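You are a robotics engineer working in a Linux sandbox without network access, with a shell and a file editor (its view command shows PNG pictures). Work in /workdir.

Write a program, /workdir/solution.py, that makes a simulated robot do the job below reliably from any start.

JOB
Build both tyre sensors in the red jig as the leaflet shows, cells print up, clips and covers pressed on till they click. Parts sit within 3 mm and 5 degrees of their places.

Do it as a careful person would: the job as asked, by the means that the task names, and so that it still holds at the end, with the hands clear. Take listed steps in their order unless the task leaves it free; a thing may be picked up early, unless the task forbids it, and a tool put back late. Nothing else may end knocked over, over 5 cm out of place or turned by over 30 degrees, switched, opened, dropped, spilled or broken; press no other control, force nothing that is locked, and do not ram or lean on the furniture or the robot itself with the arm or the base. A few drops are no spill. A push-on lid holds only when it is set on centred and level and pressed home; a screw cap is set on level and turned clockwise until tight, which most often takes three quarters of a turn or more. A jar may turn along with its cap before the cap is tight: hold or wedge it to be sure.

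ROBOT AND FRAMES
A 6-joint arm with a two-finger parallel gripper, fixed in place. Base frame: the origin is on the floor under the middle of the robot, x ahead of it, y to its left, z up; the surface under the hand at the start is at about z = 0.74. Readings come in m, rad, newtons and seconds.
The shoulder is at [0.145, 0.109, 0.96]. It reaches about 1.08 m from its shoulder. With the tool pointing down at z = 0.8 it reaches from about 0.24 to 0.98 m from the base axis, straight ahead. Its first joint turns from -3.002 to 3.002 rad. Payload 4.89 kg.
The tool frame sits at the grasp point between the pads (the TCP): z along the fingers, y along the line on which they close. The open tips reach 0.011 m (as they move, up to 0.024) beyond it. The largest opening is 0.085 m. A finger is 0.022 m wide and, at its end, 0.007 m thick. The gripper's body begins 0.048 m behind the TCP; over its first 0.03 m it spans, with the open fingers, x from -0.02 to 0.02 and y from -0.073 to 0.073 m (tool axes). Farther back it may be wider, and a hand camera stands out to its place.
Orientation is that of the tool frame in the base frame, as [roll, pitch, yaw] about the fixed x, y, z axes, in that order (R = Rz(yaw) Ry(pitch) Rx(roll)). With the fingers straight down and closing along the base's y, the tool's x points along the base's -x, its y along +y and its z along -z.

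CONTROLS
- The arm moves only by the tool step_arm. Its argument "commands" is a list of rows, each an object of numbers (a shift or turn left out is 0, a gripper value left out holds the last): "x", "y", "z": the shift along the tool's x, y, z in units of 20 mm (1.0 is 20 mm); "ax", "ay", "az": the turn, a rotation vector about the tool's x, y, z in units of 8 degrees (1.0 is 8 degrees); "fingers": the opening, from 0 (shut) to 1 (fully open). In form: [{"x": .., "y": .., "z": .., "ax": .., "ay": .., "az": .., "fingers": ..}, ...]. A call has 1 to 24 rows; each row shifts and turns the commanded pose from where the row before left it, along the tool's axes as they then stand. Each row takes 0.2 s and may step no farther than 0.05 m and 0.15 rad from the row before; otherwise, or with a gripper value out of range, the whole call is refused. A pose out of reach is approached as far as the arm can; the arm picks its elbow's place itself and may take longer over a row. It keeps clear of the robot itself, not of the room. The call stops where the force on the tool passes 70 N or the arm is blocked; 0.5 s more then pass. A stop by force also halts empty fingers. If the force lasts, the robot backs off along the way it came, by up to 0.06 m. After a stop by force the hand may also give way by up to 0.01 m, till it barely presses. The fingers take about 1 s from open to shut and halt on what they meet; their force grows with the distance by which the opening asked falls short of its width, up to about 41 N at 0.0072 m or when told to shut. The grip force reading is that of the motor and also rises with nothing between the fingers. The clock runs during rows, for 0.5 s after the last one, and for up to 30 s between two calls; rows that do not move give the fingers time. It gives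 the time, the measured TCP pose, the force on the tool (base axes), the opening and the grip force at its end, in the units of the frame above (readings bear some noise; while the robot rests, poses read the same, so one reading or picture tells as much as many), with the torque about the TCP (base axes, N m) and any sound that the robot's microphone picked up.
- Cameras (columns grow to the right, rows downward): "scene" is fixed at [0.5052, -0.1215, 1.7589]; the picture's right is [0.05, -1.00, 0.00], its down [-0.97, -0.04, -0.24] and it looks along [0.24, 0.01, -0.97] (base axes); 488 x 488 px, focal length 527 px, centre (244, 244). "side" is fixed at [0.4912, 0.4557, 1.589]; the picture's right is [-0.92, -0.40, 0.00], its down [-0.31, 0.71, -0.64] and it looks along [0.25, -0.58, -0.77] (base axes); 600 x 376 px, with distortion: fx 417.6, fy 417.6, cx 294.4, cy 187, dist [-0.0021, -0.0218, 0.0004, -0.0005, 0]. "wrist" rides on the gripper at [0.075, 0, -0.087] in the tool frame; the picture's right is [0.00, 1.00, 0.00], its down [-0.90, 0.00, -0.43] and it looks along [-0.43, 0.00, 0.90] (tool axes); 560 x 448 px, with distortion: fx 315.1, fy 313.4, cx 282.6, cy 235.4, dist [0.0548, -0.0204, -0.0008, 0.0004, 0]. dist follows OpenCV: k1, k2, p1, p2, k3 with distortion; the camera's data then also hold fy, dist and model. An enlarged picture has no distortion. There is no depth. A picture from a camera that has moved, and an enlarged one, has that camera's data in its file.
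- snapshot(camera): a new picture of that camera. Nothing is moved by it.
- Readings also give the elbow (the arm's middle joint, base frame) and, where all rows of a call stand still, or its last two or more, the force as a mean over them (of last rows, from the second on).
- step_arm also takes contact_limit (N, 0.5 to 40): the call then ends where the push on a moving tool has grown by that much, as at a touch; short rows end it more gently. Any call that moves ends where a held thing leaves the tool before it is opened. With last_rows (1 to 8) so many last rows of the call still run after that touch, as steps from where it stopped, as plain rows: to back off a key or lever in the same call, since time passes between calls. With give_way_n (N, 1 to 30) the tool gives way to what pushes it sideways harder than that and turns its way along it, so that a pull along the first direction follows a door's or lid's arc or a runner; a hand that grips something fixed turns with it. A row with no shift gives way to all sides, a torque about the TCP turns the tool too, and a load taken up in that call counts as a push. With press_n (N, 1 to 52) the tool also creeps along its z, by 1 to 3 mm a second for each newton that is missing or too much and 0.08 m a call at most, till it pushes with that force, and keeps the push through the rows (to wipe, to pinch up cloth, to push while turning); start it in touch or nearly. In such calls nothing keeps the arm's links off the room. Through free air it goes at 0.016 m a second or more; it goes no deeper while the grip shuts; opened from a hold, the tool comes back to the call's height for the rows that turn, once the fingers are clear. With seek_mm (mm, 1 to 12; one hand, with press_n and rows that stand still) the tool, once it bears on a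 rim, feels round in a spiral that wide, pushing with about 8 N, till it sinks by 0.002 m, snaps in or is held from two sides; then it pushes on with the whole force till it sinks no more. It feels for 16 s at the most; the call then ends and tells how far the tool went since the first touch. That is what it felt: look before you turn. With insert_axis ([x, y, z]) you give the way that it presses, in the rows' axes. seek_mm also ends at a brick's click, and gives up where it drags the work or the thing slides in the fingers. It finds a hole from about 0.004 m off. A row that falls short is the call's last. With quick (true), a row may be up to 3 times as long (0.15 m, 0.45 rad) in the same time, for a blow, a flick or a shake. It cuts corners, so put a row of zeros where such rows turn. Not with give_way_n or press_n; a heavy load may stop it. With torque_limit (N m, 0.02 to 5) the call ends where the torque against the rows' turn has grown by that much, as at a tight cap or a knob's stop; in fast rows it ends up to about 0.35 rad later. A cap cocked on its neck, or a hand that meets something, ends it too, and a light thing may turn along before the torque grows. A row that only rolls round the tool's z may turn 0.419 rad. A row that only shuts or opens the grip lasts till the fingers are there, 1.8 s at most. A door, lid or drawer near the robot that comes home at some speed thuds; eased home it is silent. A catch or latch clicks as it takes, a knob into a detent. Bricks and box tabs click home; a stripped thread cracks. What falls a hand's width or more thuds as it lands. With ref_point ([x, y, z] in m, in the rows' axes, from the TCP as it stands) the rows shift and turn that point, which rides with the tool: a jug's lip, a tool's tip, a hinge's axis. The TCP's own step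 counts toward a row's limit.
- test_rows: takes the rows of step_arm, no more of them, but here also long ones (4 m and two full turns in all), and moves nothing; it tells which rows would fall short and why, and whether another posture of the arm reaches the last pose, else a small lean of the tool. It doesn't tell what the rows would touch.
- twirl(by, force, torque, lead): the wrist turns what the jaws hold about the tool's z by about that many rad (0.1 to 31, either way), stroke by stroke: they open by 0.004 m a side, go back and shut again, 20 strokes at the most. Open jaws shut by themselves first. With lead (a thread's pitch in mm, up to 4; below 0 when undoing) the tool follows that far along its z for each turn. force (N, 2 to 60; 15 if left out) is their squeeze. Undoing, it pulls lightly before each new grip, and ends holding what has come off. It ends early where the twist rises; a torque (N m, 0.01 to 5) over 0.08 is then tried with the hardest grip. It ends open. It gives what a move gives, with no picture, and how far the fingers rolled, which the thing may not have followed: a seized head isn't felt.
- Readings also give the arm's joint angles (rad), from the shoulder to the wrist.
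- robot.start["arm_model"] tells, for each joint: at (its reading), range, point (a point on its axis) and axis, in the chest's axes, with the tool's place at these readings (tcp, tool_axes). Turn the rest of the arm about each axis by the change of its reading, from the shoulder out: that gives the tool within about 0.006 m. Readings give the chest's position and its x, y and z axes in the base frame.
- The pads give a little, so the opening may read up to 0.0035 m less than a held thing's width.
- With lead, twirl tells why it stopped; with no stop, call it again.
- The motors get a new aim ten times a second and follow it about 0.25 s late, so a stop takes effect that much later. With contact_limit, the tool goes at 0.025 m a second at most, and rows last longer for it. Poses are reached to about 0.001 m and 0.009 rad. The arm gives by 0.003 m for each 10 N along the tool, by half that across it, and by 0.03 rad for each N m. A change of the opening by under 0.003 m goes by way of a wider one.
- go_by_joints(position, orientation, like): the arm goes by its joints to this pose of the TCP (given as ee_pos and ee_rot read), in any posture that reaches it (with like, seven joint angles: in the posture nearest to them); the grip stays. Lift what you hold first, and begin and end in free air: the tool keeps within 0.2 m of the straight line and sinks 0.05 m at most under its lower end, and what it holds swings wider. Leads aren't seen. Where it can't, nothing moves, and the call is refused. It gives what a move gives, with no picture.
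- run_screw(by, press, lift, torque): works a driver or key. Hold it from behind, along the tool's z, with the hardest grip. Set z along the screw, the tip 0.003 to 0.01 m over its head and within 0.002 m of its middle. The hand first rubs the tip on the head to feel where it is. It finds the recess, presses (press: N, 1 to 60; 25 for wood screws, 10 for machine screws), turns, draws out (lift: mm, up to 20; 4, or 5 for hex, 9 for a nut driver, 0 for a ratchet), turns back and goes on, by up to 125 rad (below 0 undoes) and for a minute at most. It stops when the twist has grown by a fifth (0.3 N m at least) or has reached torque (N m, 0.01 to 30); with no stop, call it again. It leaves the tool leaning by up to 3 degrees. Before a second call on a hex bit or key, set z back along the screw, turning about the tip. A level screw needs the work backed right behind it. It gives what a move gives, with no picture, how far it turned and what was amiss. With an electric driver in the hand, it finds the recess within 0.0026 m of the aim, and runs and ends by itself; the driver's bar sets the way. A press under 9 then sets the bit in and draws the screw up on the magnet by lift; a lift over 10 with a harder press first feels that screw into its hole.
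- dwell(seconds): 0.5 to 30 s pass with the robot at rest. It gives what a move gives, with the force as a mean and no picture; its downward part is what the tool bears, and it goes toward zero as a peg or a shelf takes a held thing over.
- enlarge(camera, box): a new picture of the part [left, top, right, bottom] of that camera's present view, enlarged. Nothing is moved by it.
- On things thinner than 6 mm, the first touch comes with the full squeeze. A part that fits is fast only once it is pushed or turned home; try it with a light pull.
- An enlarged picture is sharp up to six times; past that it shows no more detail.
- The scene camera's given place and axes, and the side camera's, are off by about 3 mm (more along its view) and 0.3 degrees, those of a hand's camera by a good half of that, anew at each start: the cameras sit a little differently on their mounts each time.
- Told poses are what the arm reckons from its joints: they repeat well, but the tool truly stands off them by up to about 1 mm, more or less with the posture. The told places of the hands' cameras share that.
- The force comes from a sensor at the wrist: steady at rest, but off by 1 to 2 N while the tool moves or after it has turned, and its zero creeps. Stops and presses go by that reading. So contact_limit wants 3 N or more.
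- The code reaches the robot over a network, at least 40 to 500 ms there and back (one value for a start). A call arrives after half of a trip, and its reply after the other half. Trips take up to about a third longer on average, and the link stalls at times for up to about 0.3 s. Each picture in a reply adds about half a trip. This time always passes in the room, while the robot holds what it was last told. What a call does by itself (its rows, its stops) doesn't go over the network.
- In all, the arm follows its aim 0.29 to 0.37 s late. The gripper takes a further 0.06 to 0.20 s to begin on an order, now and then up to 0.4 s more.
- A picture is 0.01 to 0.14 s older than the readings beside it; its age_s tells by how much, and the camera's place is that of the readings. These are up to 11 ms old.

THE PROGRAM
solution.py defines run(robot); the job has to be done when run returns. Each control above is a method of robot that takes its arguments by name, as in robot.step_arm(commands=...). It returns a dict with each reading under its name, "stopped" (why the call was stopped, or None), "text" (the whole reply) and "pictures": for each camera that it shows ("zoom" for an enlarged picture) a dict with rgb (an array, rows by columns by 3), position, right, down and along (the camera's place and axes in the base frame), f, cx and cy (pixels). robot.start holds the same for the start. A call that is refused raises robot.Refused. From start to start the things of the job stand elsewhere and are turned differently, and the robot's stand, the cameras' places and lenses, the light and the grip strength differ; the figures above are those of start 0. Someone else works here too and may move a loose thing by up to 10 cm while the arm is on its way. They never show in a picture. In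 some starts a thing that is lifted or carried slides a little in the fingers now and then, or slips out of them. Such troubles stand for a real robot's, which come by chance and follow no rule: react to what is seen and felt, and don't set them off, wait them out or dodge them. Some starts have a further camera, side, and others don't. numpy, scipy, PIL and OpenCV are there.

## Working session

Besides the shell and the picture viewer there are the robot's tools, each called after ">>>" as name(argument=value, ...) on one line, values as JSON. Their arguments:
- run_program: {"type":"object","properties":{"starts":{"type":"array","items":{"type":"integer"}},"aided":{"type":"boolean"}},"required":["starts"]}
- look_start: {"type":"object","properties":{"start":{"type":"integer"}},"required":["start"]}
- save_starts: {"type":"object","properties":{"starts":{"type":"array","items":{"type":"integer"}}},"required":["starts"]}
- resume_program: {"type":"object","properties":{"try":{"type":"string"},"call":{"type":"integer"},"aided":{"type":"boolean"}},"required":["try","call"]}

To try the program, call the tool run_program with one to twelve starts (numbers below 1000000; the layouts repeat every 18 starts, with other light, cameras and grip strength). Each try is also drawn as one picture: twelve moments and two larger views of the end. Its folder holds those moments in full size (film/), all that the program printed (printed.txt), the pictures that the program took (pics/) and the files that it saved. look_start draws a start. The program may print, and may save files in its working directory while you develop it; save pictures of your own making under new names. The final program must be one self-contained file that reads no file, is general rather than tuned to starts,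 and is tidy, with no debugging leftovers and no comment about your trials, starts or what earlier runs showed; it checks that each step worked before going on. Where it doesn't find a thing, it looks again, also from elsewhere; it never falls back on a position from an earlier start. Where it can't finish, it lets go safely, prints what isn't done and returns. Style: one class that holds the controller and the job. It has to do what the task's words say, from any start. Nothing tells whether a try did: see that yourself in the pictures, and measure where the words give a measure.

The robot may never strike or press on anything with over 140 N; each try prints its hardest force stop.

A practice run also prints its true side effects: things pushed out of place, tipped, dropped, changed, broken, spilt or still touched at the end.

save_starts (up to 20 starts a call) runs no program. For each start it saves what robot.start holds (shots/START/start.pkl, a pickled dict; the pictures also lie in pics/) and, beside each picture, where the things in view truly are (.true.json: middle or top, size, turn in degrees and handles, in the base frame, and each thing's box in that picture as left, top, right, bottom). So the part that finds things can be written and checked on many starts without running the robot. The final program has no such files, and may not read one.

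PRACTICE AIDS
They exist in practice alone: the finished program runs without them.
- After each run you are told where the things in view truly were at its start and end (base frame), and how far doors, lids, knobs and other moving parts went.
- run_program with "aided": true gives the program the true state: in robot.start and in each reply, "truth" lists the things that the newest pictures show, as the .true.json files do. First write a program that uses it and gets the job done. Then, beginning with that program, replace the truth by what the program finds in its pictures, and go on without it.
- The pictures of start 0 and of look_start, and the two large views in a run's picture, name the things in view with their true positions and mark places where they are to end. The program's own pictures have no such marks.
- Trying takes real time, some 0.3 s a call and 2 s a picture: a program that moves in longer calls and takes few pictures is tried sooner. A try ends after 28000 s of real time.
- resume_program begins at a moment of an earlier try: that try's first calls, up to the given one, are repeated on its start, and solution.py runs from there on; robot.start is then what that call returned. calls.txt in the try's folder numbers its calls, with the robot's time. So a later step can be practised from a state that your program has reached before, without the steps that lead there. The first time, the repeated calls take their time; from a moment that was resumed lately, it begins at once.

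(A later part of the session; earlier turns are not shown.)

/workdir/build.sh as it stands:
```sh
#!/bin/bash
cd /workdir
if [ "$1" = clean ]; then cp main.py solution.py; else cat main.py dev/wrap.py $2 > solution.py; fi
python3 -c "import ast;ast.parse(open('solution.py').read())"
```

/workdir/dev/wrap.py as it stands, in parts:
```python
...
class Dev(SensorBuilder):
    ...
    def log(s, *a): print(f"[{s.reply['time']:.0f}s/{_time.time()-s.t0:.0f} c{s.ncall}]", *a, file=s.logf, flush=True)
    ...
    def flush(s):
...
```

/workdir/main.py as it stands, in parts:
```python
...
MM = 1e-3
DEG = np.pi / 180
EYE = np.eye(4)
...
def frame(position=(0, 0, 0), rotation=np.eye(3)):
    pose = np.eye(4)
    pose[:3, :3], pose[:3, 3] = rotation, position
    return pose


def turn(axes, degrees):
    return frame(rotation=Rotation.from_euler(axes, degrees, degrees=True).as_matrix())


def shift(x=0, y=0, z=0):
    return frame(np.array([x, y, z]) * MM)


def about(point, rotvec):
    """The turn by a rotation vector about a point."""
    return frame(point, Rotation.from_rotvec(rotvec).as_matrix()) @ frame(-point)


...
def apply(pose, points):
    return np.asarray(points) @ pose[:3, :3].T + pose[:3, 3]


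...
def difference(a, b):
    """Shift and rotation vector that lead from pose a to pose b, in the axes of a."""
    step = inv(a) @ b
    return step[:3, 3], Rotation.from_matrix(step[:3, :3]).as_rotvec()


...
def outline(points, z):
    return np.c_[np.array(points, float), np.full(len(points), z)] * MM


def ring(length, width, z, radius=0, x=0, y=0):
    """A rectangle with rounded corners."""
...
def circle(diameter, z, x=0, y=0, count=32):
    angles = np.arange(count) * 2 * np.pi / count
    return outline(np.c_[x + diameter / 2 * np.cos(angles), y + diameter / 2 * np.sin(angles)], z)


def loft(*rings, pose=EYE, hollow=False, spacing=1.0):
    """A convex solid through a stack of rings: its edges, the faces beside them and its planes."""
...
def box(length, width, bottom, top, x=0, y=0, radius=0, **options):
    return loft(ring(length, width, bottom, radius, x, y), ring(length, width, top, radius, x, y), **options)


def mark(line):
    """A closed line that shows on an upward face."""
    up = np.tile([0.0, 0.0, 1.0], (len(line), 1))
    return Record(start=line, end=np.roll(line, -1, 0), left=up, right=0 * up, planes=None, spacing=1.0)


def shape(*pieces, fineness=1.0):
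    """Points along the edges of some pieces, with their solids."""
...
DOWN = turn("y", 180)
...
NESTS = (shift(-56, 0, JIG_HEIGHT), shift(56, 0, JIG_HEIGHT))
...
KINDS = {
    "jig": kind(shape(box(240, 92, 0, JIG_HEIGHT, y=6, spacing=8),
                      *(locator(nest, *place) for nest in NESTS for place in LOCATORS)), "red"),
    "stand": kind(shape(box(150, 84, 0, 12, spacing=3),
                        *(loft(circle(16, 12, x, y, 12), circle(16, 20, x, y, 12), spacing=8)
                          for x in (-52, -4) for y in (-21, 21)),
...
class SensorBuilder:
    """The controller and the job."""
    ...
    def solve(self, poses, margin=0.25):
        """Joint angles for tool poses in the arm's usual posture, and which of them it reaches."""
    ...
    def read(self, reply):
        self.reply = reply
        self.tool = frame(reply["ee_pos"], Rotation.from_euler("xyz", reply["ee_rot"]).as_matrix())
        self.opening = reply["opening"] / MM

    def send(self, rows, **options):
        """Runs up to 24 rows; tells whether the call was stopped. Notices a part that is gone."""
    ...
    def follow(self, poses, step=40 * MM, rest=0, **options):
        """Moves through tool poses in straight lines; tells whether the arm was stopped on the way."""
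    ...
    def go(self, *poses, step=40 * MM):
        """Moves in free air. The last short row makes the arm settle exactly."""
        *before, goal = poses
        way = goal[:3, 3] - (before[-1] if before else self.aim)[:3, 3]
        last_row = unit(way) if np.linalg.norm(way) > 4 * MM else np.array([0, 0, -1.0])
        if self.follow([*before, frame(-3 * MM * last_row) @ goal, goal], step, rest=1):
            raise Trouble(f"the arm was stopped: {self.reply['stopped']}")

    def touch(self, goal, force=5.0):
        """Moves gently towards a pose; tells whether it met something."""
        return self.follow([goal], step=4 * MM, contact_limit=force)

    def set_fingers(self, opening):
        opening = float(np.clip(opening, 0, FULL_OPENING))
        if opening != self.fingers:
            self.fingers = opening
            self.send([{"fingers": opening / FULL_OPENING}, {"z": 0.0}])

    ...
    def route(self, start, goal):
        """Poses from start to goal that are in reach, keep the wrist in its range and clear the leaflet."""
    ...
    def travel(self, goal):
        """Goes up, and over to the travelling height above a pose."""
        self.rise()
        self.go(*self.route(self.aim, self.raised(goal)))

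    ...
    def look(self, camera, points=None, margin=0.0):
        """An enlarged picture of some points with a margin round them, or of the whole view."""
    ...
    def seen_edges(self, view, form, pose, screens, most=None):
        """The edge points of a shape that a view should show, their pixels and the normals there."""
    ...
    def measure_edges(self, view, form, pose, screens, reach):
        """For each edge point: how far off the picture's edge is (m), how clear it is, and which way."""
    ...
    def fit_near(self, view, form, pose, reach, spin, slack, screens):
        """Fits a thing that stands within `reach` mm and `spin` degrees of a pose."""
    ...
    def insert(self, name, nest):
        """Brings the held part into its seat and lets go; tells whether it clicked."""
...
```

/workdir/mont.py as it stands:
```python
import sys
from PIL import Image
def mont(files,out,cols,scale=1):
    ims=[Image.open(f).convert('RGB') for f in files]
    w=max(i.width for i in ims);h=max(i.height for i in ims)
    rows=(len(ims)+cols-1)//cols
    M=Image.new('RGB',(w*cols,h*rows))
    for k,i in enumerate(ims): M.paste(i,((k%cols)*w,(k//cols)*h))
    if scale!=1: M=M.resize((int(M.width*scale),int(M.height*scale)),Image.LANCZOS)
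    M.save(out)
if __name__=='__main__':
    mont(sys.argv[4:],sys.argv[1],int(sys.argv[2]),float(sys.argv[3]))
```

View /tmp/m.jpg

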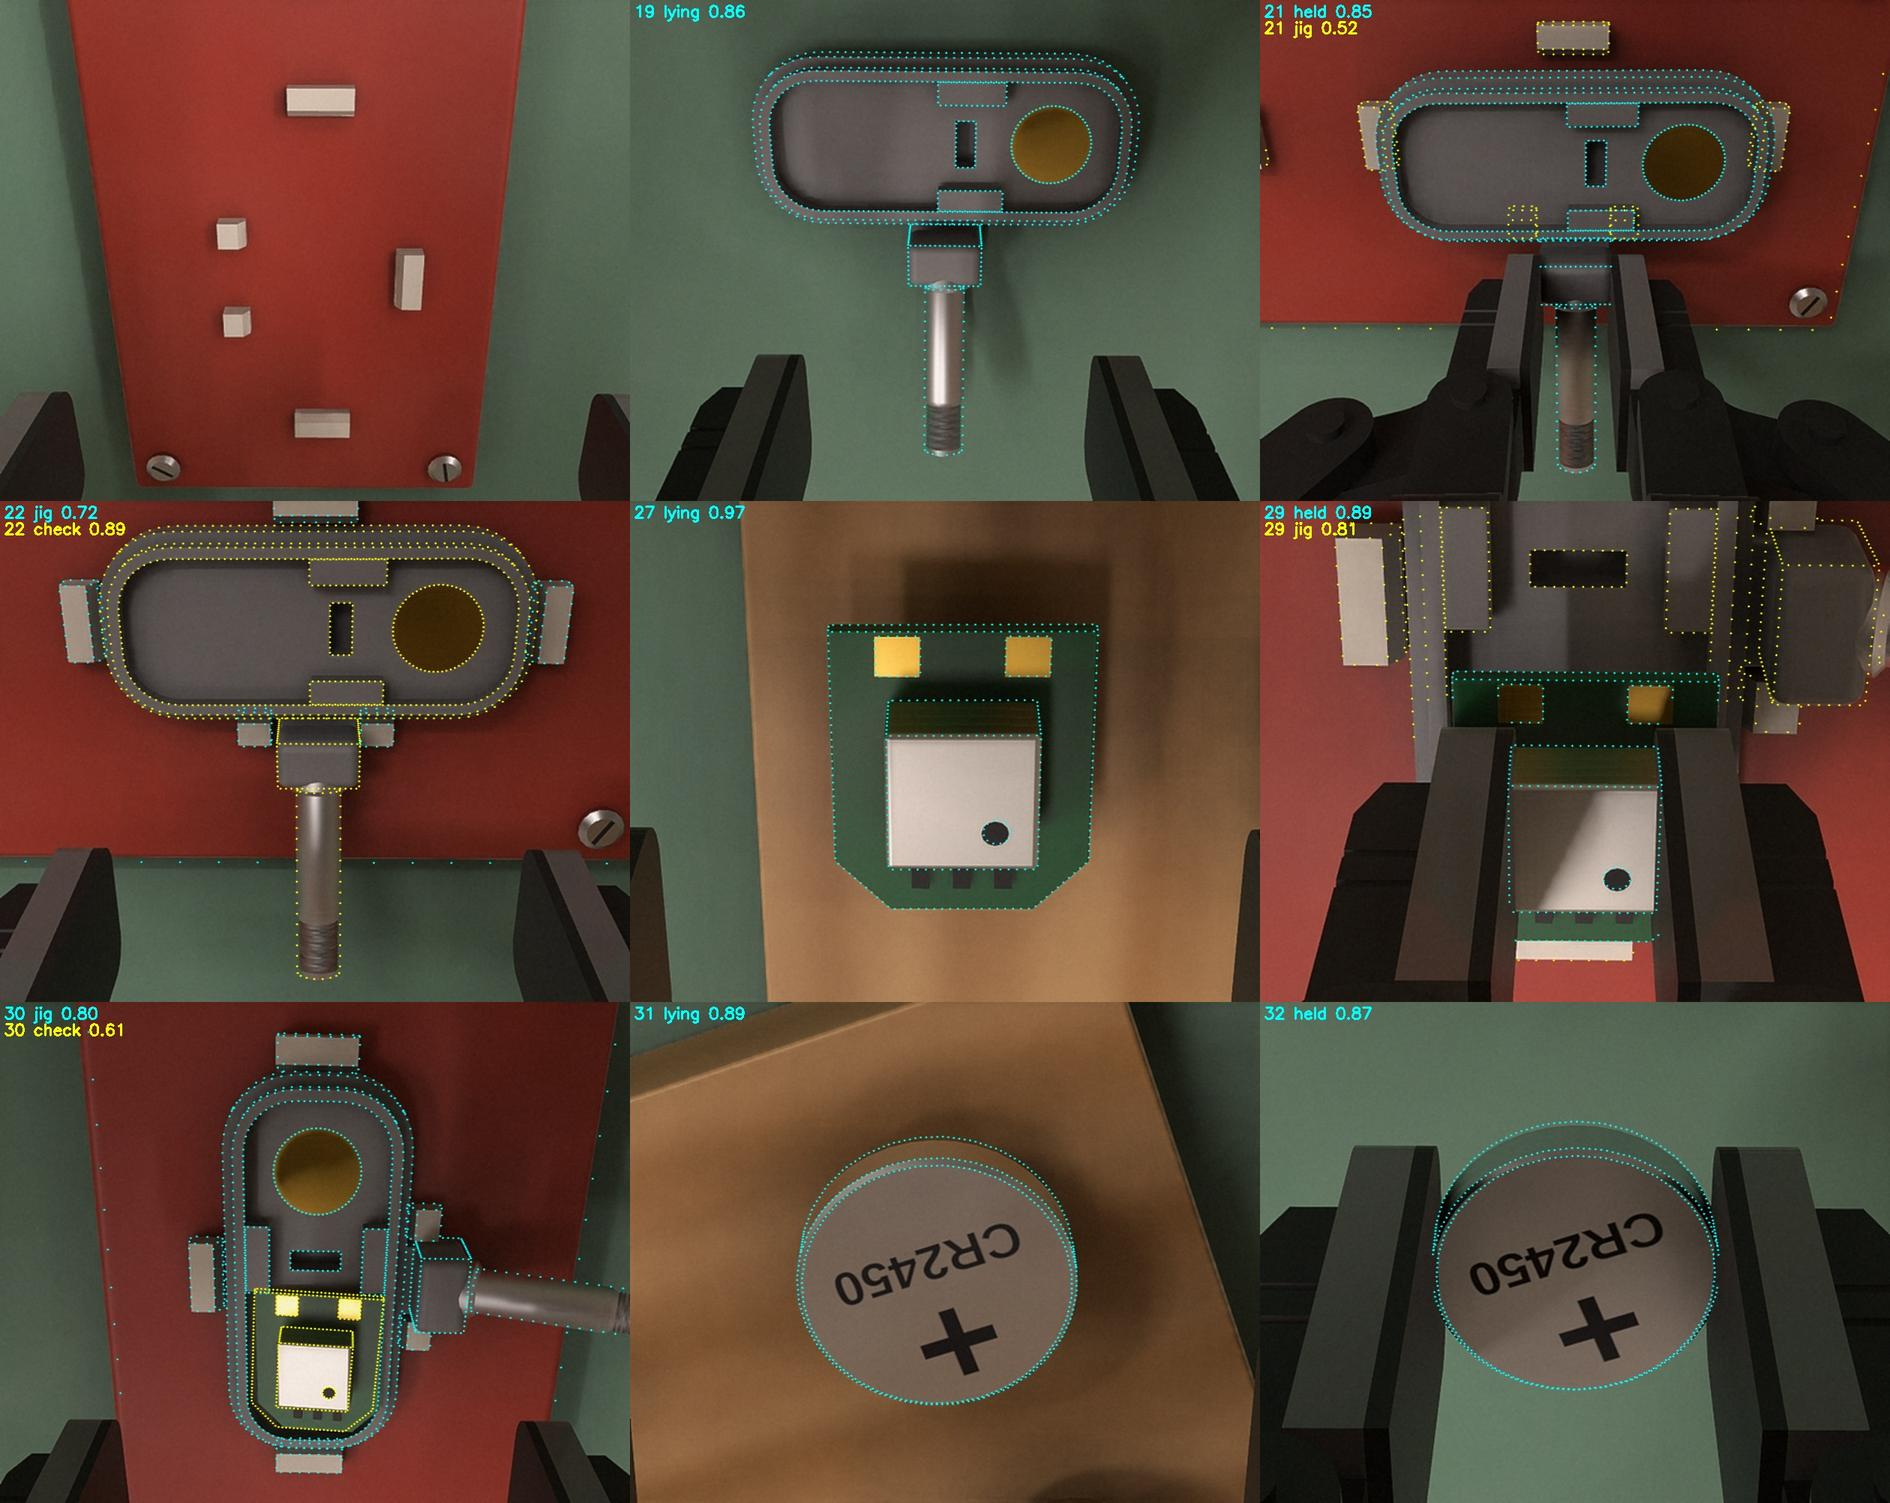

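```bash
cd /workdir && cat > dev/x1.py <<'E'
def run(robot):
    d = Dev(robot)
    rng = np.random.default_rng(0)
    g = frame([0.75, -0.2, 0.86]) @ turn('z', 90) @ DOWN
    d.go(*d.route(d.aim, g))
    def rep(t): d.log(t, 'err', (d.tool[:3,3]-d.aim[:3,3])/MM, 'rot', d.aim[:3,:3]@difference(d.aim,d.tool)[1]/DEG)
    rep('arrive')
    d.follow([], rest=5); rep('rest')
    for k in range(6):
        d.follow([shift(z=-3)@d.aim], rest=1); rep('down3')
    for k in range(6):
        d.follow([shift(z=3)@d.aim], rest=1); rep('up3')
    for k in range(4):
        d.follow([shift(z=-6)@d.aim], step=MM, rest=1); rep('down6 by 1')
    for k in range(4):
        d.follow([shift(z=6)@d.aim], step=6*MM, rest=1); rep('up6')
    for k in range(8):
        a=d.aim; d.follow([shift(z=3)@a, shift(0.3,0,0)@a], rest=1); rep('updown +0.3x')
    for k in range(8):
        a=d.aim; d.follow([shift(z=3)@a, shift(0,0.3,0)@a], rest=1); rep('updown +0.3y')
    for k in range(4):
        d.follow([shift(z=-6)@d.aim], step=3*MM, contact_limit=5); rep('touch6')
    d.set_fingers(0)
    g = frame([0.75, -0.03, 0.80]) @ turn('z', 90) @ DOWN
    d.go(shift(z=40)@g, g); rep('go')
    d.touch(shift(z=-45)@g); d.log(d.reply['text'])
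    d.follow([shift(z=3)@d.aim], rest=1); rep('up3')
    d.follow([shift(z=3)@d.aim], rest=1); rep('up3')
    d.send([{'z':0.0}]*10, press_n=10); d.log(d.reply['text']); d.aim=d.tool.copy()
    d.follow([], rest=3); rep('rest')
    d.follow([shift(z=5)@d.aim], rest=1); rep('up5')
    d.follow([shift(z=3)@d.aim], rest=1); rep('up3')
E
./build.sh dev dev/x1.py
```

```text
(no output)
```

>>> run_program(starts=[0], aided=true)

```text
start 0: the program ran to its end; ended at 74 s after 51 calls; force stops 0; side effects: none; picture: runs/010_start0/film.png
truly, at the start (base frame, m): sensor shell middle [0.688, -0.09, 0.752], turned 179.0 degrees; radio board middle [0.875, -0.357, 0.764], turned -101.0 degrees; button cell middle [0.883, -0.31, 0.762], turned -101.0 degrees; sensor shell middle [0.883, 0.229, 0.752], turned 26.0 degrees; radio board middle [0.916, -0.365, 0.764], turned -101.0 degrees; button cell middle [0.925, -0.317, 0.762], turned -101.0 degrees; contact clip middle [0.767, -0.2, 0.742], turned -89.0 degrees; snap cover middle [0.826, 0.108, 0.746], turned 137.0 degrees; contact clip middle [0.671, -0.26, 0.742], turned 154.0 degrees; snap cover middle [0.643, 0.052, 0.746], turned 118.0 degrees
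truly, at the end (base frame, m): sensor shell middle [0.688, -0.09, 0.752], turned 179.0 degrees; radio board middle [0.875, -0.357, 0.764], turned -101.0 degrees; button cell middle [0.883, -0.31, 0.762], turned -101.0 degrees; sensor shell middle [0.883, 0.229, 0.752], turned 26.0 degrees; radio board middle [0.916, -0.365, 0.764], turned -101.0 degrees; button cell middle [0.925, -0.317, 0.762], turned -101.0 degrees; contact clip middle [0.767, -0.2, 0.742], turned -89.0 degrees; snap cover middle [0.826, 0.108, 0.746], turned 137.0 degrees; contact clip middle [0.671, -0.26, 0.742], turned 154.0 degrees; snap cover middle [0.643, 0.052, 0.746], turned 118.0 degrees; leaflet middle [1.102, -0.098, 0.873], turned -88.0 degrees; small parts stand middle [0.894, -0.365, 0.75], turned -101.0 degrees
```

```bash
cd /workdir && grep -v "   mv" $(ls -d runs/* | tail -1)/log.txt | cut -c1-400
```

```text
[4s/3 c1] arrive err [-0.4  0.1 -0.2] rot [ 0.17 -0.02 -0.3 ]
[6s/4 c2] rest err [-0.6  0.1 -0.2] rot [ 0.17 -0.02 -0.3 ]
[7s/5 c3] down3 err [-0.7  0.  -0.2] rot [ 0.17 -0.02 -0.3 ]
[8s/6 c4] down3 err [-0.5  0.  -0.3] rot [ 0.17 -0.02 -0.3 ]
[9s/7 c5] down3 err [-0.6  0.1 -0.4] rot [ 0.17 -0.02 -0.3 ]
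[10s/8 c6] down3 err [-0.5  0.3 -0.3] rot [ 0.17 -0.02 -0.3 ]
[11s/9 c7] down3 err [-0.3  0.3 -0.7] rot [ 0.17 -0.02 -0.3 ]
[12s/10 c8] down3 err [-0.4  0.1 -0.7] rot [ 0.17 -0.02 -0.3 ]
[13s/11 c9] up3 err [-0.2  0.3 -0.6] rot [ 0.17 -0.02 -0.3 ]
[14s/12 c10] up3 err [-0.3  0.1 -0.3] rot [ 0.17 -0.02 -0.3 ]
[16s/12 c11] up3 err [-0.4  0.2 -0.5] rot [ 0.17 -0.02 -0.3 ]
[17s/13 c12] up3 err [-0.1  0.1 -0.2] rot [ 0.17 -0.02 -0.3 ]
[18s/15 c13] up3 err [-0.4  0.3 -0.6] rot [ 0.17 -0.02 -0.3 ]
[19s/15 c14] up3 err [-0.4  0.2 -0.4] rot [ 0.17 -0.02 -0.3 ]
[21s/17 c15] down6 by 1 err [-0.1  0.3 -0.5] rot [ 0.17 -0.02 -0.3 ]
[23s/18 c16] down6 by 1 err [-0.3  0.1 -1. ] rot [ 0.17 -0.02 -0.3 ]
[25s/20 c17] down6 by 1 err [-0.1  0.4 -0.3] rot [ 0.17 -0.02 -0.3 ]
[28s/22 c18] down6 by 1 err [ 0.   0.5 -0.3] rot [ 0.17 -0.02 -0.3 ]
[29s/23 c19] up6 err [ 0.   0.3 -0.8] rot [ 0.17 -0.02 -0.3 ]
[30s/24 c20] up6 err [-0.1  0.5 -0.9] rot [ 0.17 -0.02 -0.3 ]
[31s/25 c21] up6 err [ 0.1  0.4 -0.5] rot [ 0.17 -0.02 -0.3 ]
[32s/26 c22] up6 err [ 0.   0.4 -0.4] rot [ 0.17 -0.02 -0.3 ]
[34s/27 c23] updown +0.3x err [-0.4 -0.7 -0.2] rot [ 0.17 -0.02 -0.3 ]
[35s/28 c24] updown +0.3x err [ 0.1 -0.4 -0.7] rot [ 0.17 -0.02 -0.3 ]
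[36s/29 c25] updown +0.3x err [-0.2 -0.4 -0.6] rot [ 0.17 -0.02 -0.3 ]
[37s/30 c26] updown +0.3x err [ 0.3 -0.2 -0.6] rot [ 0.17 -0.02 -0.3 ]
[39s/31 c27] updown +0.3x err [-0.1 -0.1 -0.3] rot [ 0.17 -0.02 -0.3 ]
[40s/32 c28] updown +0.3x err [-0.4 -0.1 -0.3] rot [ 0.17 -0.02 -0.3 ]
[42s/34 c29] updown +0.3x err [ 0.1 -0.1 -0.3] rot [ 0.17 -0.02 -0.3 ]
[43s/34 c30] updown +0.3x err [-0.3 -0.1 -0.3] rot [ 0.17 -0.02 -0.3 ]
[44s/35 c31] updown +0.3y err [-0.3 -0.4 -0.5] rot [ 0.17 -0.02 -0.3 ]
[46s/36 c32] updown +0.3y err [-0.3 -0.6 -0.8] rot [ 0.17 -0.02 -0.3 ]
[47s/38 c33] updown +0.3y err [-0.2  0.3 -0.3] rot [ 0.17 -0.02 -0.3 ]
[48s/39 c34] updown +0.3y err [-0.2  0.  -0.3] rot [ 0.17 -0.02 -0.3 ]
[49s/40 c35] updown +0.3y err [-0.3 -0.3 -0.3] rot [ 0.17 -0.02 -0.3 ]
[51s/40 c36] updown +0.3y err [-0.3  0.4 -0.8] rot [ 0.17 -0.02 -0.3 ]
[52s/42 c37] updown +0.3y err [-0.3 -0.5 -0.5] rot [ 0.17 -0.02 -0.3 ]
[54s/43 c38] updown +0.3y err [-0.4  0.4 -1. ] rot [ 0.17 -0.02 -0.3 ]
[55s/44 c39] touch6 err [ 0.   0.1 -0.6] rot [ 0.17 -0.02 -0.3 ]
[56s/44 c40] touch6 err [-0.3  0.3 -0.6] rot [ 0.17 -0.02 -0.3 ]
[57s/45 c41] touch6 err [-0.1  0.1 -0.9] rot [ 0.17 -0.02 -0.3 ]
[58s/46 c42] touch6 err [-0.1  0.3 -0.6] rot [ 0.17 -0.02 -0.3 ]
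[63s/50 c44] go err [ 0.1  0.3 -0.4] rot [ 0.17 -0.02 -0.18]
[66s/53 c45]    touch True above target [ 0.1 -0.1  9. ]
[66s/53 c45] time: 65.5
ee_pos: [0.7501, -0.0301, 0.764]
ee_rot: [3.142, 0.003, -1.576]
ft_force: [0.2, 0.3, 1.0]
moment: [-0.04, 0.03, 0.02]
opening: 0.0
grip_force: 31.9
joint angles: [-0.239, 0.749, 0.0, 1.566, 2.314, 1.567, -1.806]
elbow: [0.342, -0.0621, 1.2718]
joints allow a turn about the tool's z of: [4.712, -1.222]
chest position: [0.0, -0.0001, 0.96]
chest axes: [[1.0, 0.0, 0.0], [0.0, 1.0, 0.0], [0.0, 0.0, 1.0]]
stopped in row 11: the force on the tool changed by as much as was asked; the commanded pose now lies on the row's line, as far along as the tool got
[67s/54 c46] up3 err [0.  0.3 0.5] rot [0. 0. 0.]
[68s/55 c47] up3 err [-0.1  0.5  0.2] rot [0. 0. 0.]
[70s/58 c48] time: 70.5
ee_pos: [0.75, -0.0296, 0.7641]
ee_rot: [-3.14, 0.001, -1.576]
ft_force: [-2.2, 0.8, 10.3]
mean force: [-1.98, 0.83, 8.58]
moment: [-0.03, 0.15, 0.02]
opening: 0.0
grip_force: 32.1
joint angles: [-0.239, 0.749, 0.0, 1.566, 2.314, 1.569, -1.805]
elbow: [0.343, -0.0619, 1.2711]
joints allow a turn about the tool's z of: [4.712, -1.222]
chest position: [-0.0003, -0.0001, 0.96]
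chest axes: [[1.0, 0.0, 0.0003], [0.0, 1.0, 0.0], [-0.0003, 0.0, 1.0]]
[72s/60 c49] rest err [0. 0. 0.] rot [0. 0. 0.]
[73s/61 c50] up5 err [ 0.1 -0.2 -4.1] rot [0.11 0.07 0.  ]
[74s/62 c51] up3 err [ 0.1 -0.1 -3.7] rot [0.11 0.07 0.  ]
```

```bash
cd /workdir && cat > dev/x2.py <<'E'
def run(robot):
    d = Dev(robot)
    todo = {'jig':(frame([.850,-.0995,.740])@turn('z',-90), NESTS[0]), 'shell':(frame([.6892,-.0648,.740])@turn('z',178.6),EYE),
            'board':(frame([.8749,-.3564,.760])@turn('z',-100.8),EYE), 'cell':(frame([.8839,-.3092,.760]),EYE),
            'clip':(frame([.665,-.256,.7438])@turn('z',153.6)@turn('y',-26),EYE), 'cover':(frame([.643,.052,.740])@turn('z',118),EYE)}
    for name,(pose,off) in todo.items():
        c=(pose@off)[:3,3]
        for i,h in enumerate((-100,-45,20,90,180)):
            for z,dx,dy in ((38,0,0),(85,-15,20*(-1)**i)):
                g=frame(c)@turn('z',h)@shift(dx,dy,z+(8 if name in('shell','cover') else 0))@DOWN
                if z==38: d.travel(g)
                d.go(g)
                v=d.look('wrist', apply(pose@off, ring(90,50,0)) if name=='jig' else apply(pose,KINDS[name].shape.corners), 6*MM if name!='jig' else 25*MM)
                v.name=name; v.guess=pose
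    d.flush()
E
./build.sh dev dev/x2.py
```

```text
(no output)
```

>>> run_program(starts=[0])

```text
start 0: the program crashed; ended at 218 s after 150 calls; force stops 0; side effects: none; picture: runs/011_start0/film.png
truly, at the start (base frame, m): sensor shell middle [0.688, -0.09, 0.752], turned 179.0 degrees; radio board middle [0.875, -0.357, 0.764], turned -101.0 degrees; button cell middle [0.883, -0.31, 0.762], turned -101.0 degrees; sensor shell middle [0.883, 0.229, 0.752], turned 26.0 degrees; radio board middle [0.916, -0.365, 0.764], turned -101.0 degrees; button cell middle [0.925, -0.317, 0.762], turned -101.0 degrees; contact clip middle [0.767, -0.2, 0.742], turned -89.0 degrees; snap cover middle [0.826, 0.108, 0.746], turned 137.0 degrees; contact clip middle [0.671, -0.26, 0.742], turned 154.0 degrees; snap cover middle [0.643, 0.052, 0.746], turned 118.0 degrees
truly, at the end (base frame, m): sensor shell middle [0.688, -0.09, 0.752], turned 179.0 degrees; radio board middle [0.875, -0.357, 0.764], turned -101.0 degrees; button cell middle [0.883, -0.31, 0.762], turned -101.0 degrees; sensor shell middle [0.883, 0.229, 0.752], turned 26.0 degrees; radio board middle [0.916, -0.365, 0.764], turned -101.0 degrees; button cell middle [0.925, -0.317, 0.762], turned -101.0 degrees; contact clip middle [0.767, -0.2, 0.742], turned -89.0 degrees; snap cover middle [0.826, 0.108, 0.746], turned 137.0 degrees; contact clip middle [0.671, -0.26, 0.742], turned 154.0 degrees; snap cover middle [0.643, 0.052, 0.746], turned 118.0 degrees
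Traceback (most recent call last):
  File "solution.py", line 1337, in run
    if z==38: d.travel(g)
              ~~~~~~~~^^^
  File "solution.py", line 511, in travel
    self.go(*self.route(self.aim, self.raised(goal)))
             ~~~~~~~~~~^^^^^^^^^^^^^^^^^^^^^^^^^^^^^
  File "solution.py", line 501, in route
    raise Trouble("no free way")
<run_path>.Trouble: no free way
```

```bash
cd /workdir && ls runs/011_start0/v/*.pkl | wc -l; cat > dev/off.py <<'E'
import sys, pickle, glob; sys.path.insert(0,'/workdir')
from main import *
import main
np.set_printoptions(precision=2, suppress=True, linewidth=200)
def load(path):
    v=Record(**pickle.load(open(path,'rb'))); v.soft=cv2.GaussianBlur(np.sqrt(v.rgb.astype(np.float32)/255),(0,0),0.9); v.edges=None; v.masks=None; return v
class Fake:
    def __init__(s,n): s.start=pickle.load(open(f'/workdir/shots/{n}/start.pkl','rb'))
def builder(v=None,n=0):
    b=SensorBuilder(Fake(n))
    if v is not None:
        for k,x in pickle.loads(v.state).items(): setattr(b,k,x)
    return b
def P(T): return f"{(T[:3,3]/MM).round(2)}{Rotation.from_matrix(T[:3,:3]).as_euler('xyz',degrees=True).round(2)}"
def overlay(b,v,items,path,scale=2):
    im=cv2.resize(v.rgb,None,fx=scale,fy=scale,interpolation=cv2.INTER_CUBIC)
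    for i,(form,pose) in enumerate(items):
        for u in b.seen_edges(v,form,pose,v.screens)[1]:
            cv2.circle(im,tuple(int(k) for k in np.round(((u+.5)*scale-.5)*8)),6,[(0,255,255),(255,255,0),(255,0,255)][i%3],-1,cv2.LINE_AA,3)
    cv2.imwrite(path,im[...,::-1])
E
cat > /tmp/a.py <<'E'
import sys; sys.path.insert(0,'/workdir/dev')
from off import *
b=builder()
for i in (1,3,31,33,41,43,45,47,21):
    v=load(f'/workdir/runs/011_start0/v/{i:03d}.pkl')
    cv2.imwrite(f'/tmp/r{i:02d}.png',cv2.resize((255*(v.rgb/255)**0.7).astype(np.uint8),None,fx=1.15,fy=1.15,interpolation=cv2.INTER_CUBIC)[...,::-1])
E
python3 /tmp/a.py; python3 mont.py /tmp/m.jpg 3 1 /tmp/r??.png
```

```text
57
```

View /tmp/m.jpg

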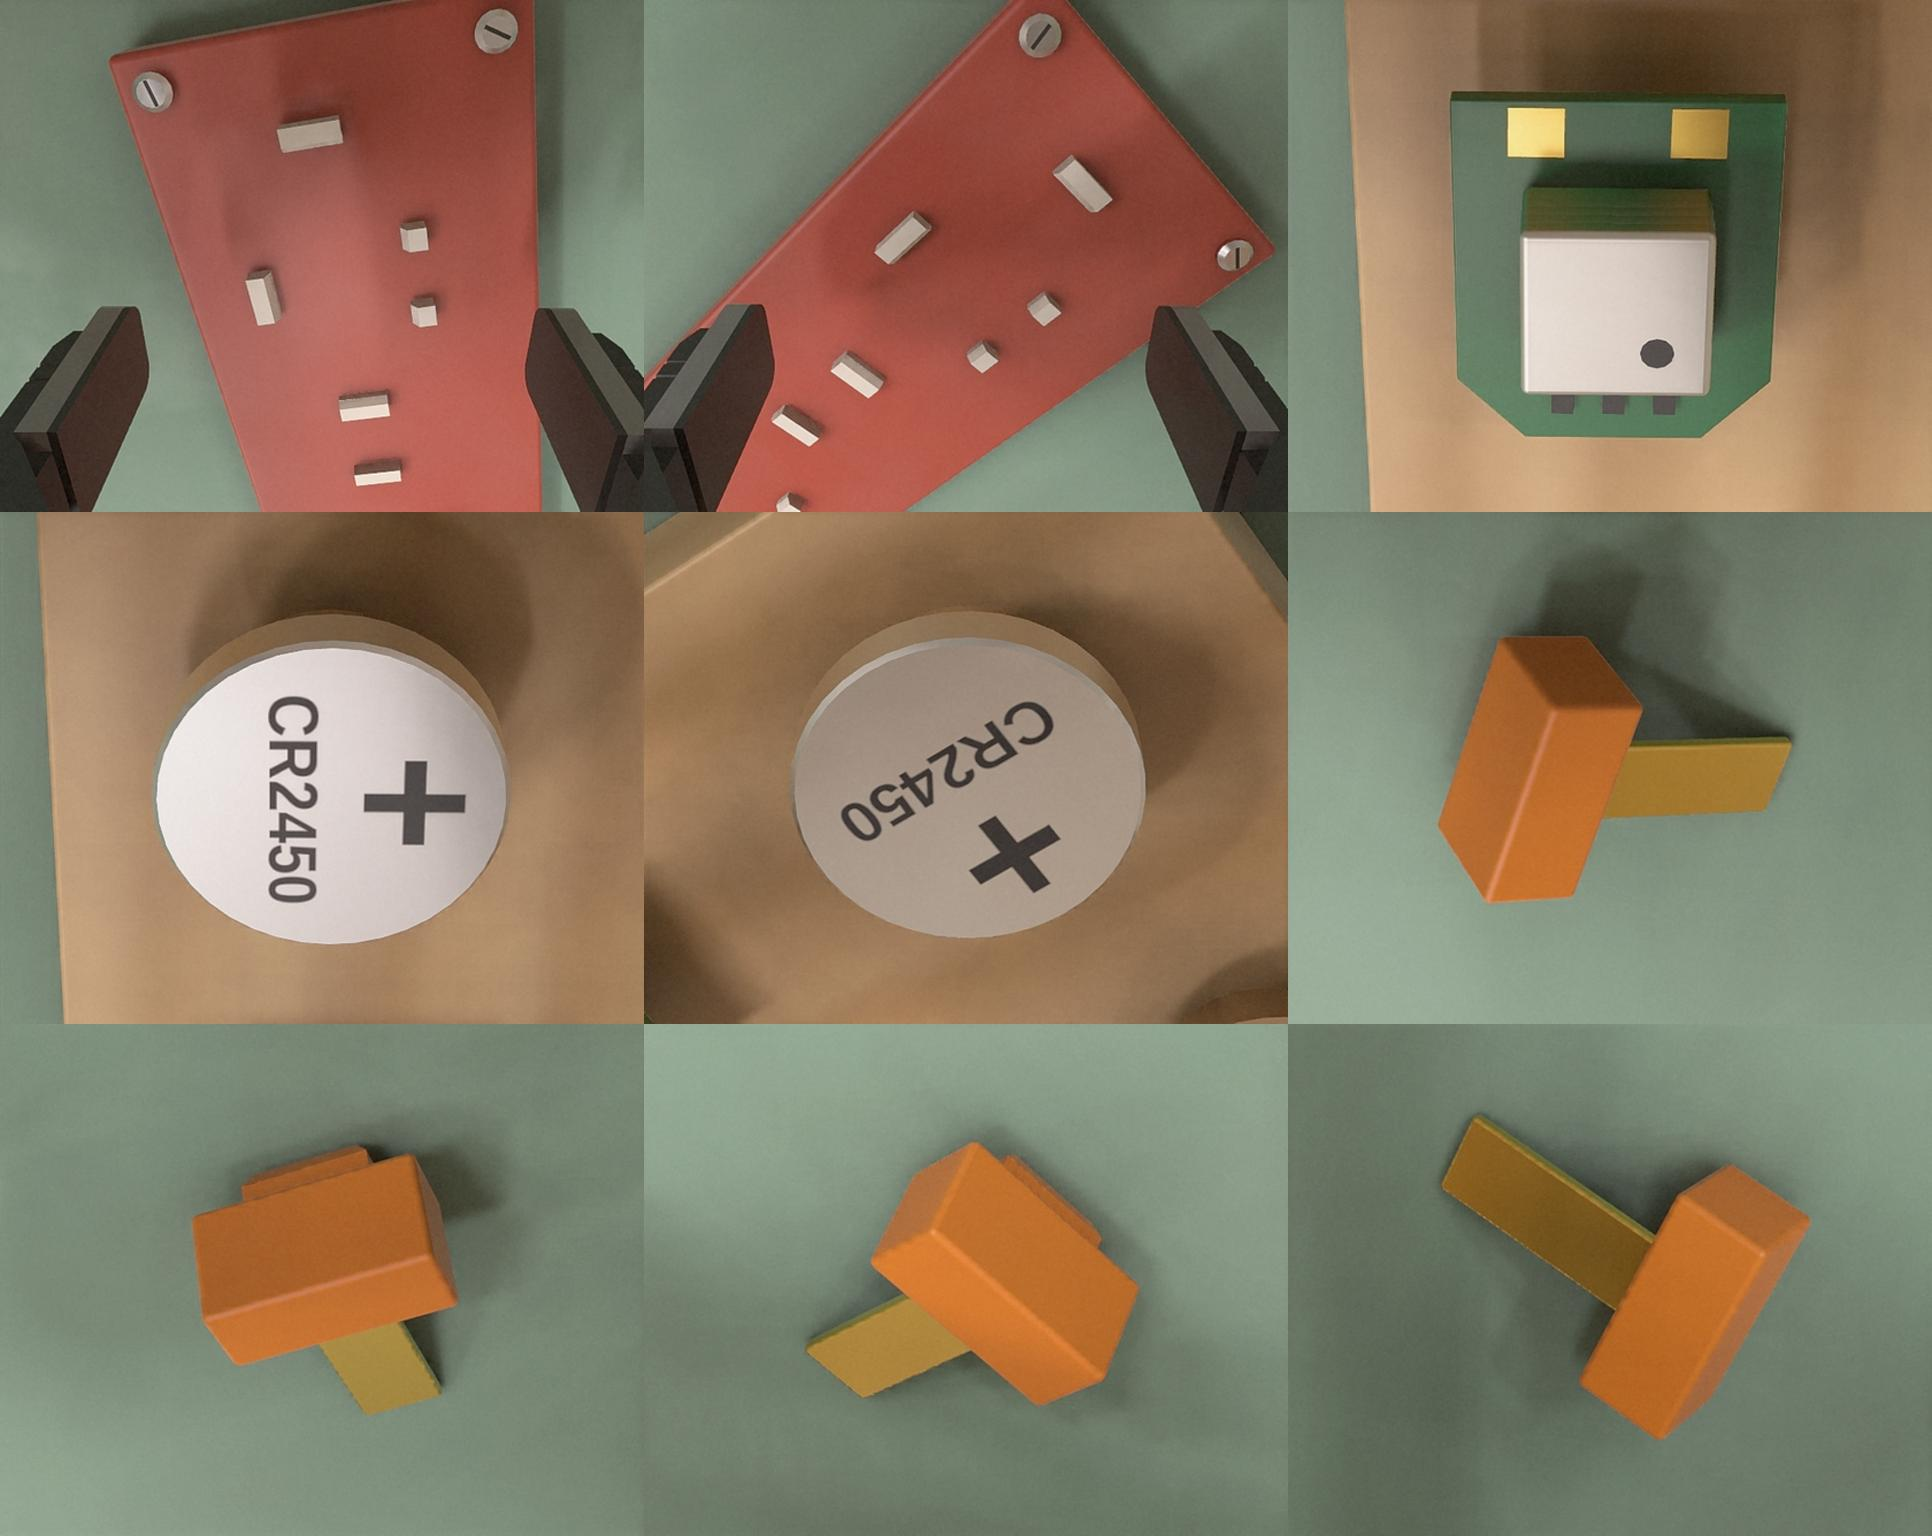

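```bash
cd /workdir && cat > dev/bundle.py <<'E'
import sys; sys.path.insert(0,'/workdir/dev')
from off import *
b=builder()
def loc(nest,heading,offset,inner,length,p):
    rings=[ring(length,depth,z,x=offset,y=inner+p['th']-depth/2) for depth,z in ((p['th'],0),(p['th'],p['z1']),(p['top'],p['z2']))]
    return loft(*rings,pose=nest@turn('z',heading),spacing=1)
def jig(p):
    L=((90,0,p['ix'],p['len']),(-90,0,p['ix'],p['len']),(180,0,p['iy'],p['len']),(0,p['off'],p['iy'],p['sl']),(0,-p['off'],p['iy'],p['sl']))
    return shape(box(p['L'],p['W'],0,p['H'],y=p['y'],spacing=4),*(loc(shift(sx*p['nx'],0,12),*l,p) for sx in(-1,1) for l in L))
def shell(p):
    return shape(box(p['L'],p['W'],0,p['z1'],radius=p['r'],hollow=True,spacing=1.5), box(p['l'],p['w'],p['z1'],8,radius=p['r2'],hollow=True,spacing=1.5),
        mark(ring(p['pl'],p['pw'],8,p['pr'])), mark(circle(p['gd'],p['gz'],p['gx'])), mark(ring(p['sl'],p['sw'],p['sz'],x=p['sx'])),
        mark(ring(p['ul'],p['uw'],p['uz'],x=p['ux'],y=p['uy'])), mark(ring(p['ul'],p['uw'],p['uz'],x=p['ux'],y=-p['uy'])),
        box(p['bl'],p['bw'],0.3,p['bz'],y=p['by']),
        loft(circle(p['vd'],3,count=16),circle(p['vd'],p['vl'],count=16),pose=shift(0,27.2,p['vz'])@turn('x',p['va']),spacing=2))
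def board(p):
    o=((p['a'],-p['c']),(p['a'],p['c']),(p['d'],p['b']),(-p['a'],p['b']),(-p['a'],-p['b']),(p['d'],-p['b']))
    return shape(loft(outline(o,0),outline(o,p['t'])), box(p['cl'],p['cw'],p['t'],p['cz'],x=p['cx']),
        mark(ring(p['pl'],p['pw'],p['t'],x=p['px'],y=p['py'])),mark(ring(p['pl'],p['pw'],p['t'],x=p['px'],y=-p['py'])),
        mark(circle(p['dd'],p['cz'],p['dx'],p['dy'],12)),fineness=1.3)
def cell(p): return shape(loft(circle(p['d'],p['z0']),circle(p['d'],p['z1']),circle(p['d2'],5)),fineness=2)
def clip(p): return shape(box(p['l'],p['w'],0,p['h']),box(p['tl']-3.5,p['tw'],p['z0'],p['z1'],x=-(p['tl']+3.5)/2),
              loft(ring(1.8,7.4,-3.9),ring(p['pl'],p['pw'],p['pz']),ring(p['pl'],p['pw'],0)),fineness=2)
def cover(p): return shape(box(p['l'],p['w'],0,p['h'],radius=p['r']))
M={'jig':(jig,dict(th=6.1,z1=2,z2=4,top=4.6,ix=38.45,iy=17.55,len=14,off=11.5,sl=6.1,L=240,W=92,H=11.9,y=6,nx=56)),
 'shell':(shell,dict(L=76,W=34,z1=5,r=13,l=72,w=30,r2=11,pl=68.2,pw=26.2,pr=9.1,gd=15.9,gz=5,gx=-21,sl=3.9,sw=9.5,sz=5,sx=-4,ul=13,uw=4.4,uz=8,ux=-5,uy=10.8,bl=14.8,bw=9,bz=11.8,by=23.5,vd=8.2,vl=38,vz=7.5,va=-70.5)),
 'board':(board,dict(a=15,b=12.3,c=7,d=9.5,t=1.55,cl=14,cw=13.8,cz=8.55,cx=-1,pl=4.05,pw=4.15,px=-12.5,py=6,dd=2.6,dx=2,dy=3.1)),
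 'cell':(cell,dict(d=24.5,z0=0,z1=4.5,d2=23.6)),
 'clip':(clip,dict(l=7,w=16,h=8,tl=19,tw=6,z0=5.1,z1=5.85,pl=3.6,pw=9.2,pz=-2.6)),
 'cover':(cover,dict(l=76,w=33.9,h=10.9,r=13))}
views=[load(f) for f in sorted(glob.glob('/workdir/runs/011_start0/v/*.pkl'))]
def nud(v): return frame(v[:3]*MM,Rotation.from_rotvec(v[3:]*DEG).as_matrix())
corr=frame(np.array([-0.63,0.22,-1.43])*MM,Rotation.from_rotvec(np.array([.18,.04,.03])*DEG).as_matrix())
poses={}; dims={k:dict(m[1]) for k,m in M.items()}; vn=[EYE]*len(views)
for v in views:
    if v.name not in poses:
        v.pose=v.told@corr; poses[v.name]=b.fit_near(v,KINDS[v.name].shape,v.guess,7,0 if v.name=='cell' else 4,(5,5,1,1,1,5 if v.name!='cell' else .1),v.screens).pose
from scipy.spatial import cKDTree
names=list(poses)
for it,reach in enumerate((1,.7,.5,.35,.25,.2,.2,.2,.2)):
    idx={};n=6
    for k in names: idx[k]=n; n+=6+len(dims[k])
    v0=n; n+=6*len(views)
    H=np.zeros((n,n)); g=np.zeros(n); rms={k:[] for k in names}
    forms={k:M[k][0](dims[k]) for k in names}; dP={}
    for k in names:
        dP[k]=[]
        for q in dims[k]:
            for e in (1e-4,-1e-4):
                f=M[k][0]({**dims[k],q:dims[k][q]+e})
                if len(f.points)==len(forms[k].points): dP[k].append((f.points-forms[k].points)/e); break
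            else: dP[k].append(0*forms[k].points)
        dP[k]=np.array(dP[k])
    for j,v in enumerate(views):
        k=v.name; v.pose=v.told@corr; v.pose=frame(vn[j][:3,3])@about(v.pose[:3,3],Rotation.from_matrix(vn[j][:3,:3]).as_rotvec())@v.pose
        e=b.measure_edges(v,forms[k],poses[k],v.screens,reach*MM)
        i=cKDTree(apply(poses[k],forms[k].points)).query(e.points)[1]
        w=e.clarity/(1+(e.offset/max(.4*reach*MM,e.pixel))**2)/(.25*MM)**2
        J=np.zeros((len(i),n)); R=v.pose[:3,:3]; c=v.pose[:3,3]
        J[:,:3]=-e.across@R*MM; J[:,3:6]=-np.cross(e.points-c,e.across)@R*DEG
        J[:,v0+6*j:v0+6*j+3]=-e.across*MM; J[:,v0+6*j+3:v0+6*j+6]=-np.cross(e.points-c,e.across)*DEG
        o=idx[k]; J[:,o:o+3]=e.across*MM; J[:,o+3:o+6]=np.cross(e.points-poses[k][:3,3],e.across)*DEG
        J[:,o+6:o+6+len(dims[k])]=np.einsum('qnc,nc->nq',dP[k][:,i]@poses[k][:3,:3].T,e.across)
        H+=J.T*w@J; g+=J.T*w@e.offset; rms[k].append(np.median(np.abs(e.offset[e.clarity>.5]))/MM)
        s=1/np.array([.15,.15,.15,.03,.03,.03])**2; a=slice(v0+6*j,v0+6*j+6); H[a,a]+=np.diag(s); g[a]-=s*np.r_[vn[j][:3,3]/MM,Rotation.from_matrix(vn[j][:3,:3]).as_rotvec()/DEG]
    for k in names:
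        o=idx[k]+6
        for q,(key,val) in enumerate(dims[k].items()): H[o+q,o+q]+=1/.5**2; g[o+q]-=(val-M[k][1][key])/.5**2
    H+=np.eye(n)*1e-2; x=np.linalg.solve(H,g)
    corr=corr@nud(x[:6])
    for k in names:
        o=idx[k]; poses[k]=frame(x[o:o+3]*MM)@about(poses[k][:3,3],x[o+3:o+6]*DEG)@poses[k]
        for q,key in enumerate(dims[k]): dims[k][key]+=x[o+6+q]
    for j in range(len(views)): vn[j]=nud(x[v0+6*j:v0+6*j+6])@vn[j]
print('corr',P(corr))
for k in names: print(k,P(poses[k]),'med',np.round(np.mean(rms[k]),3),{a:round(float(c),2) for a,c in dims[k].items()})
print(np.std([t[:3,3]/MM for t in vn],0))
for j in (0,2,10,12,20,30,40,50): overlay(b,views[j],[(M[views[j].name][0](dims[views[j].name]),poses[views[j].name])],f'/tmp/o{j:02d}.png',1.5)
E
time python3 dev/bundle.py
```

```text
corr [-0.1   0.15 -3.13][-0.22 -0.14 -0.34]
jig [850.37 -99.48 740.57][ -0.34   0.   -89.95] med 0.076 {'th': 6.2, 'z1': 3.62, 'z2': 5.81, 'top': 4.66, 'ix': 38.36, 'iy': 17.36, 'len': 14.14, 'off': 11.48, 'sl': 6.2, 'L': 241.15, 'W': 91.81, 'H': 13.88, 'y': 5.43, 'nx': 55.95}
shell [689.33 -65.05 742.17][  0.06   0.14 179.05] med 0.035 {'L': 76.12, 'W': 34.08, 'z1': 5.06, 'r': 12.99, 'l': 72.12, 'w': 30.13, 'r2': 11.0, 'pl': 68.3, 'pw': 26.33, 'pr': 9.16, 'gd': 15.91, 'gz': 5.08, 'gx': -21.0, 'sl': 3.89, 'sw': 9.48, 'sz': 4.98, 'sx': -4.0, 'ul': 12.92, 'uw': 4.39, 'uz': 7.71, 'ux': -5.07, 'uy': 10.88, 'bl': 14.32, 'bw': 8.68, 'bz': 11.78, 'by': 23.36, 'vd': 8.34, 'vl': 37.16, 'vz': 7.56, 'va': -71.24}
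board [ 874.99 -356.28  762.54][  -0.04    0.17 -100.55] med 0.045 {'a': 14.94, 'b': 12.24, 'c': 6.95, 'd': 9.46, 't': 1.57, 'cl': 13.75, 'cw': 13.74, 'cz': 8.56, 'cx': -1.03, 'pl': 4.07, 'pw': 4.16, 'px': -12.42, 'py': 5.99, 'dd': 2.48, 'dx': 2.0, 'dy': 3.0}
cell [ 883.9  -309.04  762.29][ 1.49 -0.23 -0.21] med 0.064 {'d': 24.35, 'z0': 0.61, 'z1': 4.27, 'd2': 24.09}
clip [ 664.87 -255.81  745.98][ -0.33 -25.   153.7 ] med 0.044 {'l': 6.96, 'w': 15.84, 'h': 7.93, 'tl': 18.93, 'tw': 5.96, 'z0': 5.06, 'z1': 5.72, 'pl': 3.39, 'pw': 9.04, 'pz': -3.14}
cover [643.48  52.75 742.32][ -0.55  -0.11 117.82] med 0.06 {'l': 75.69, 'w': 33.73, 'h': 11.09, 'r': 12.78}
[0.09 0.09 0.08]
real	0m11.992s
user	0m18.256s
sys	0m1.225s
```

```bash
cd /workdir && python3 - <<'E'
s=open('dev/bundle.py').read()
s=s.replace("def cell(p): return shape(loft(circle(p['d'],p['z0']),circle(p['d'],p['z1']),circle(p['d2'],5)),fineness=2)","def cell(p): return shape(loft(circle(24.5,p['z0'],count=48),circle(p['d2'],5,count=48)),fineness=2)")
s=s.replace("dict(d=24.5,z0=0,z1=4.5,d2=23.6)","dict(z0=0.4,d2=23.7)")
s=s.replace("box(p['L'],p['W'],0,p['H'],y=p['y'],spacing=4)","box(p['L'],p['W'],p['B'],p['H'],y=p['y'],spacing=4)").replace("H=11.9,y=6,nx=56)","H=11.5,y=5.4,nx=56,B=0)")
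s=s.replace("(p['top'],p['z2'])","(p['top'],4)").replace("z2=4,","")
s=s.replace("    H+=np.eye(n)*1e-2;","""    for k in names:
        o=idx[k]
        if k=='clip': continue
        zz={'board':.76,'cell':.76}.get(k,.74); H[o+2,o+2]+=1/.15**2; g[o+2]-=(poses[k][2,3]-zz)/MM/.15**2
        t=np.cross([0,0,1],poses[k][:3,2])/DEG
        for q in (0,1): H[o+3+q,o+3+q]+=1/.02**2; g[o+3+q]-=t[q]/.02**2
    H+=np.eye(n)*1e-2;""")
open('dev/bundle.py','w').write(s)
E
python3 dev/bundle.py; python3 mont.py /tmp/m.jpg 2 1.1 /tmp/o00.png /tmp/o02.png /tmp/o30.png /tmp/o50.png
```

```text
corr [-0.13 -0.77 -0.99][-0.2  -0.13 -0.34]
jig [850.44 -99.48 740.06][  0.01   0.01 -89.94] med 0.061 {'th': 6.17, 'z1': 1.82, 'top': 4.65, 'ix': 38.36, 'iy': 17.39, 'len': 14.13, 'off': 11.47, 'sl': 6.17, 'L': 241.44, 'W': 92.55, 'H': 11.64, 'y': 4.97, 'nx': 55.92, 'B': -0.81}
shell [689.3  -65.03 739.92][  0.01   0.04 179.05] med 0.035 {'L': 76.07, 'W': 34.06, 'z1': 5.06, 'r': 12.98, 'l': 72.08, 'w': 30.1, 'r2': 11.0, 'pl': 68.26, 'pw': 26.3, 'pr': 9.15, 'gd': 15.91, 'gz': 5.1, 'gx': -20.98, 'sl': 3.89, 'sw': 9.47, 'sz': 4.99, 'sx': -3.99, 'ul': 12.91, 'uw': 4.39, 'uz': 7.72, 'ux': -5.06, 'uy': 10.87, 'bl': 14.35, 'bw': 8.68, 'bz': 11.77, 'by': 23.34, 'vd': 8.33, 'vl': 37.12, 'vz': 7.58, 'va': -71.15}
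board [ 874.98 -356.28  760.16][  -0.      0.   -100.56] med 0.045 {'a': 14.94, 'b': 12.24, 'c': 6.95, 'd': 9.46, 't': 1.57, 'cl': 13.77, 'cw': 13.73, 'cz': 8.55, 'cx': -1.02, 'pl': 4.08, 'pw': 4.16, 'px': -12.41, 'py': 5.99, 'dd': 2.48, 'dx': 2.03, 'dy': 3.0}
cell [ 883.83 -309.06  759.78][ 0.   -0.    0.36] med 0.02 {'z0': 1.37, 'd2': 24.45}
clip [ 664.87 -255.81  743.7 ][ -0.33 -25.   153.7 ] med 0.043 {'l': 6.96, 'w': 15.83, 'h': 7.93, 'tl': 18.92, 'tw': 5.95, 'z0': 5.06, 'z1': 5.71, 'pl': 3.43, 'pw': 9.04, 'pz': -3.13}
cover [643.42  52.69 740.07][ -0.02  -0.01 117.81] med 0.052 {'l': 75.68, 'w': 33.78, 'h': 10.94, 'r': 12.77}
[0.09 0.09 0.1 ]
```

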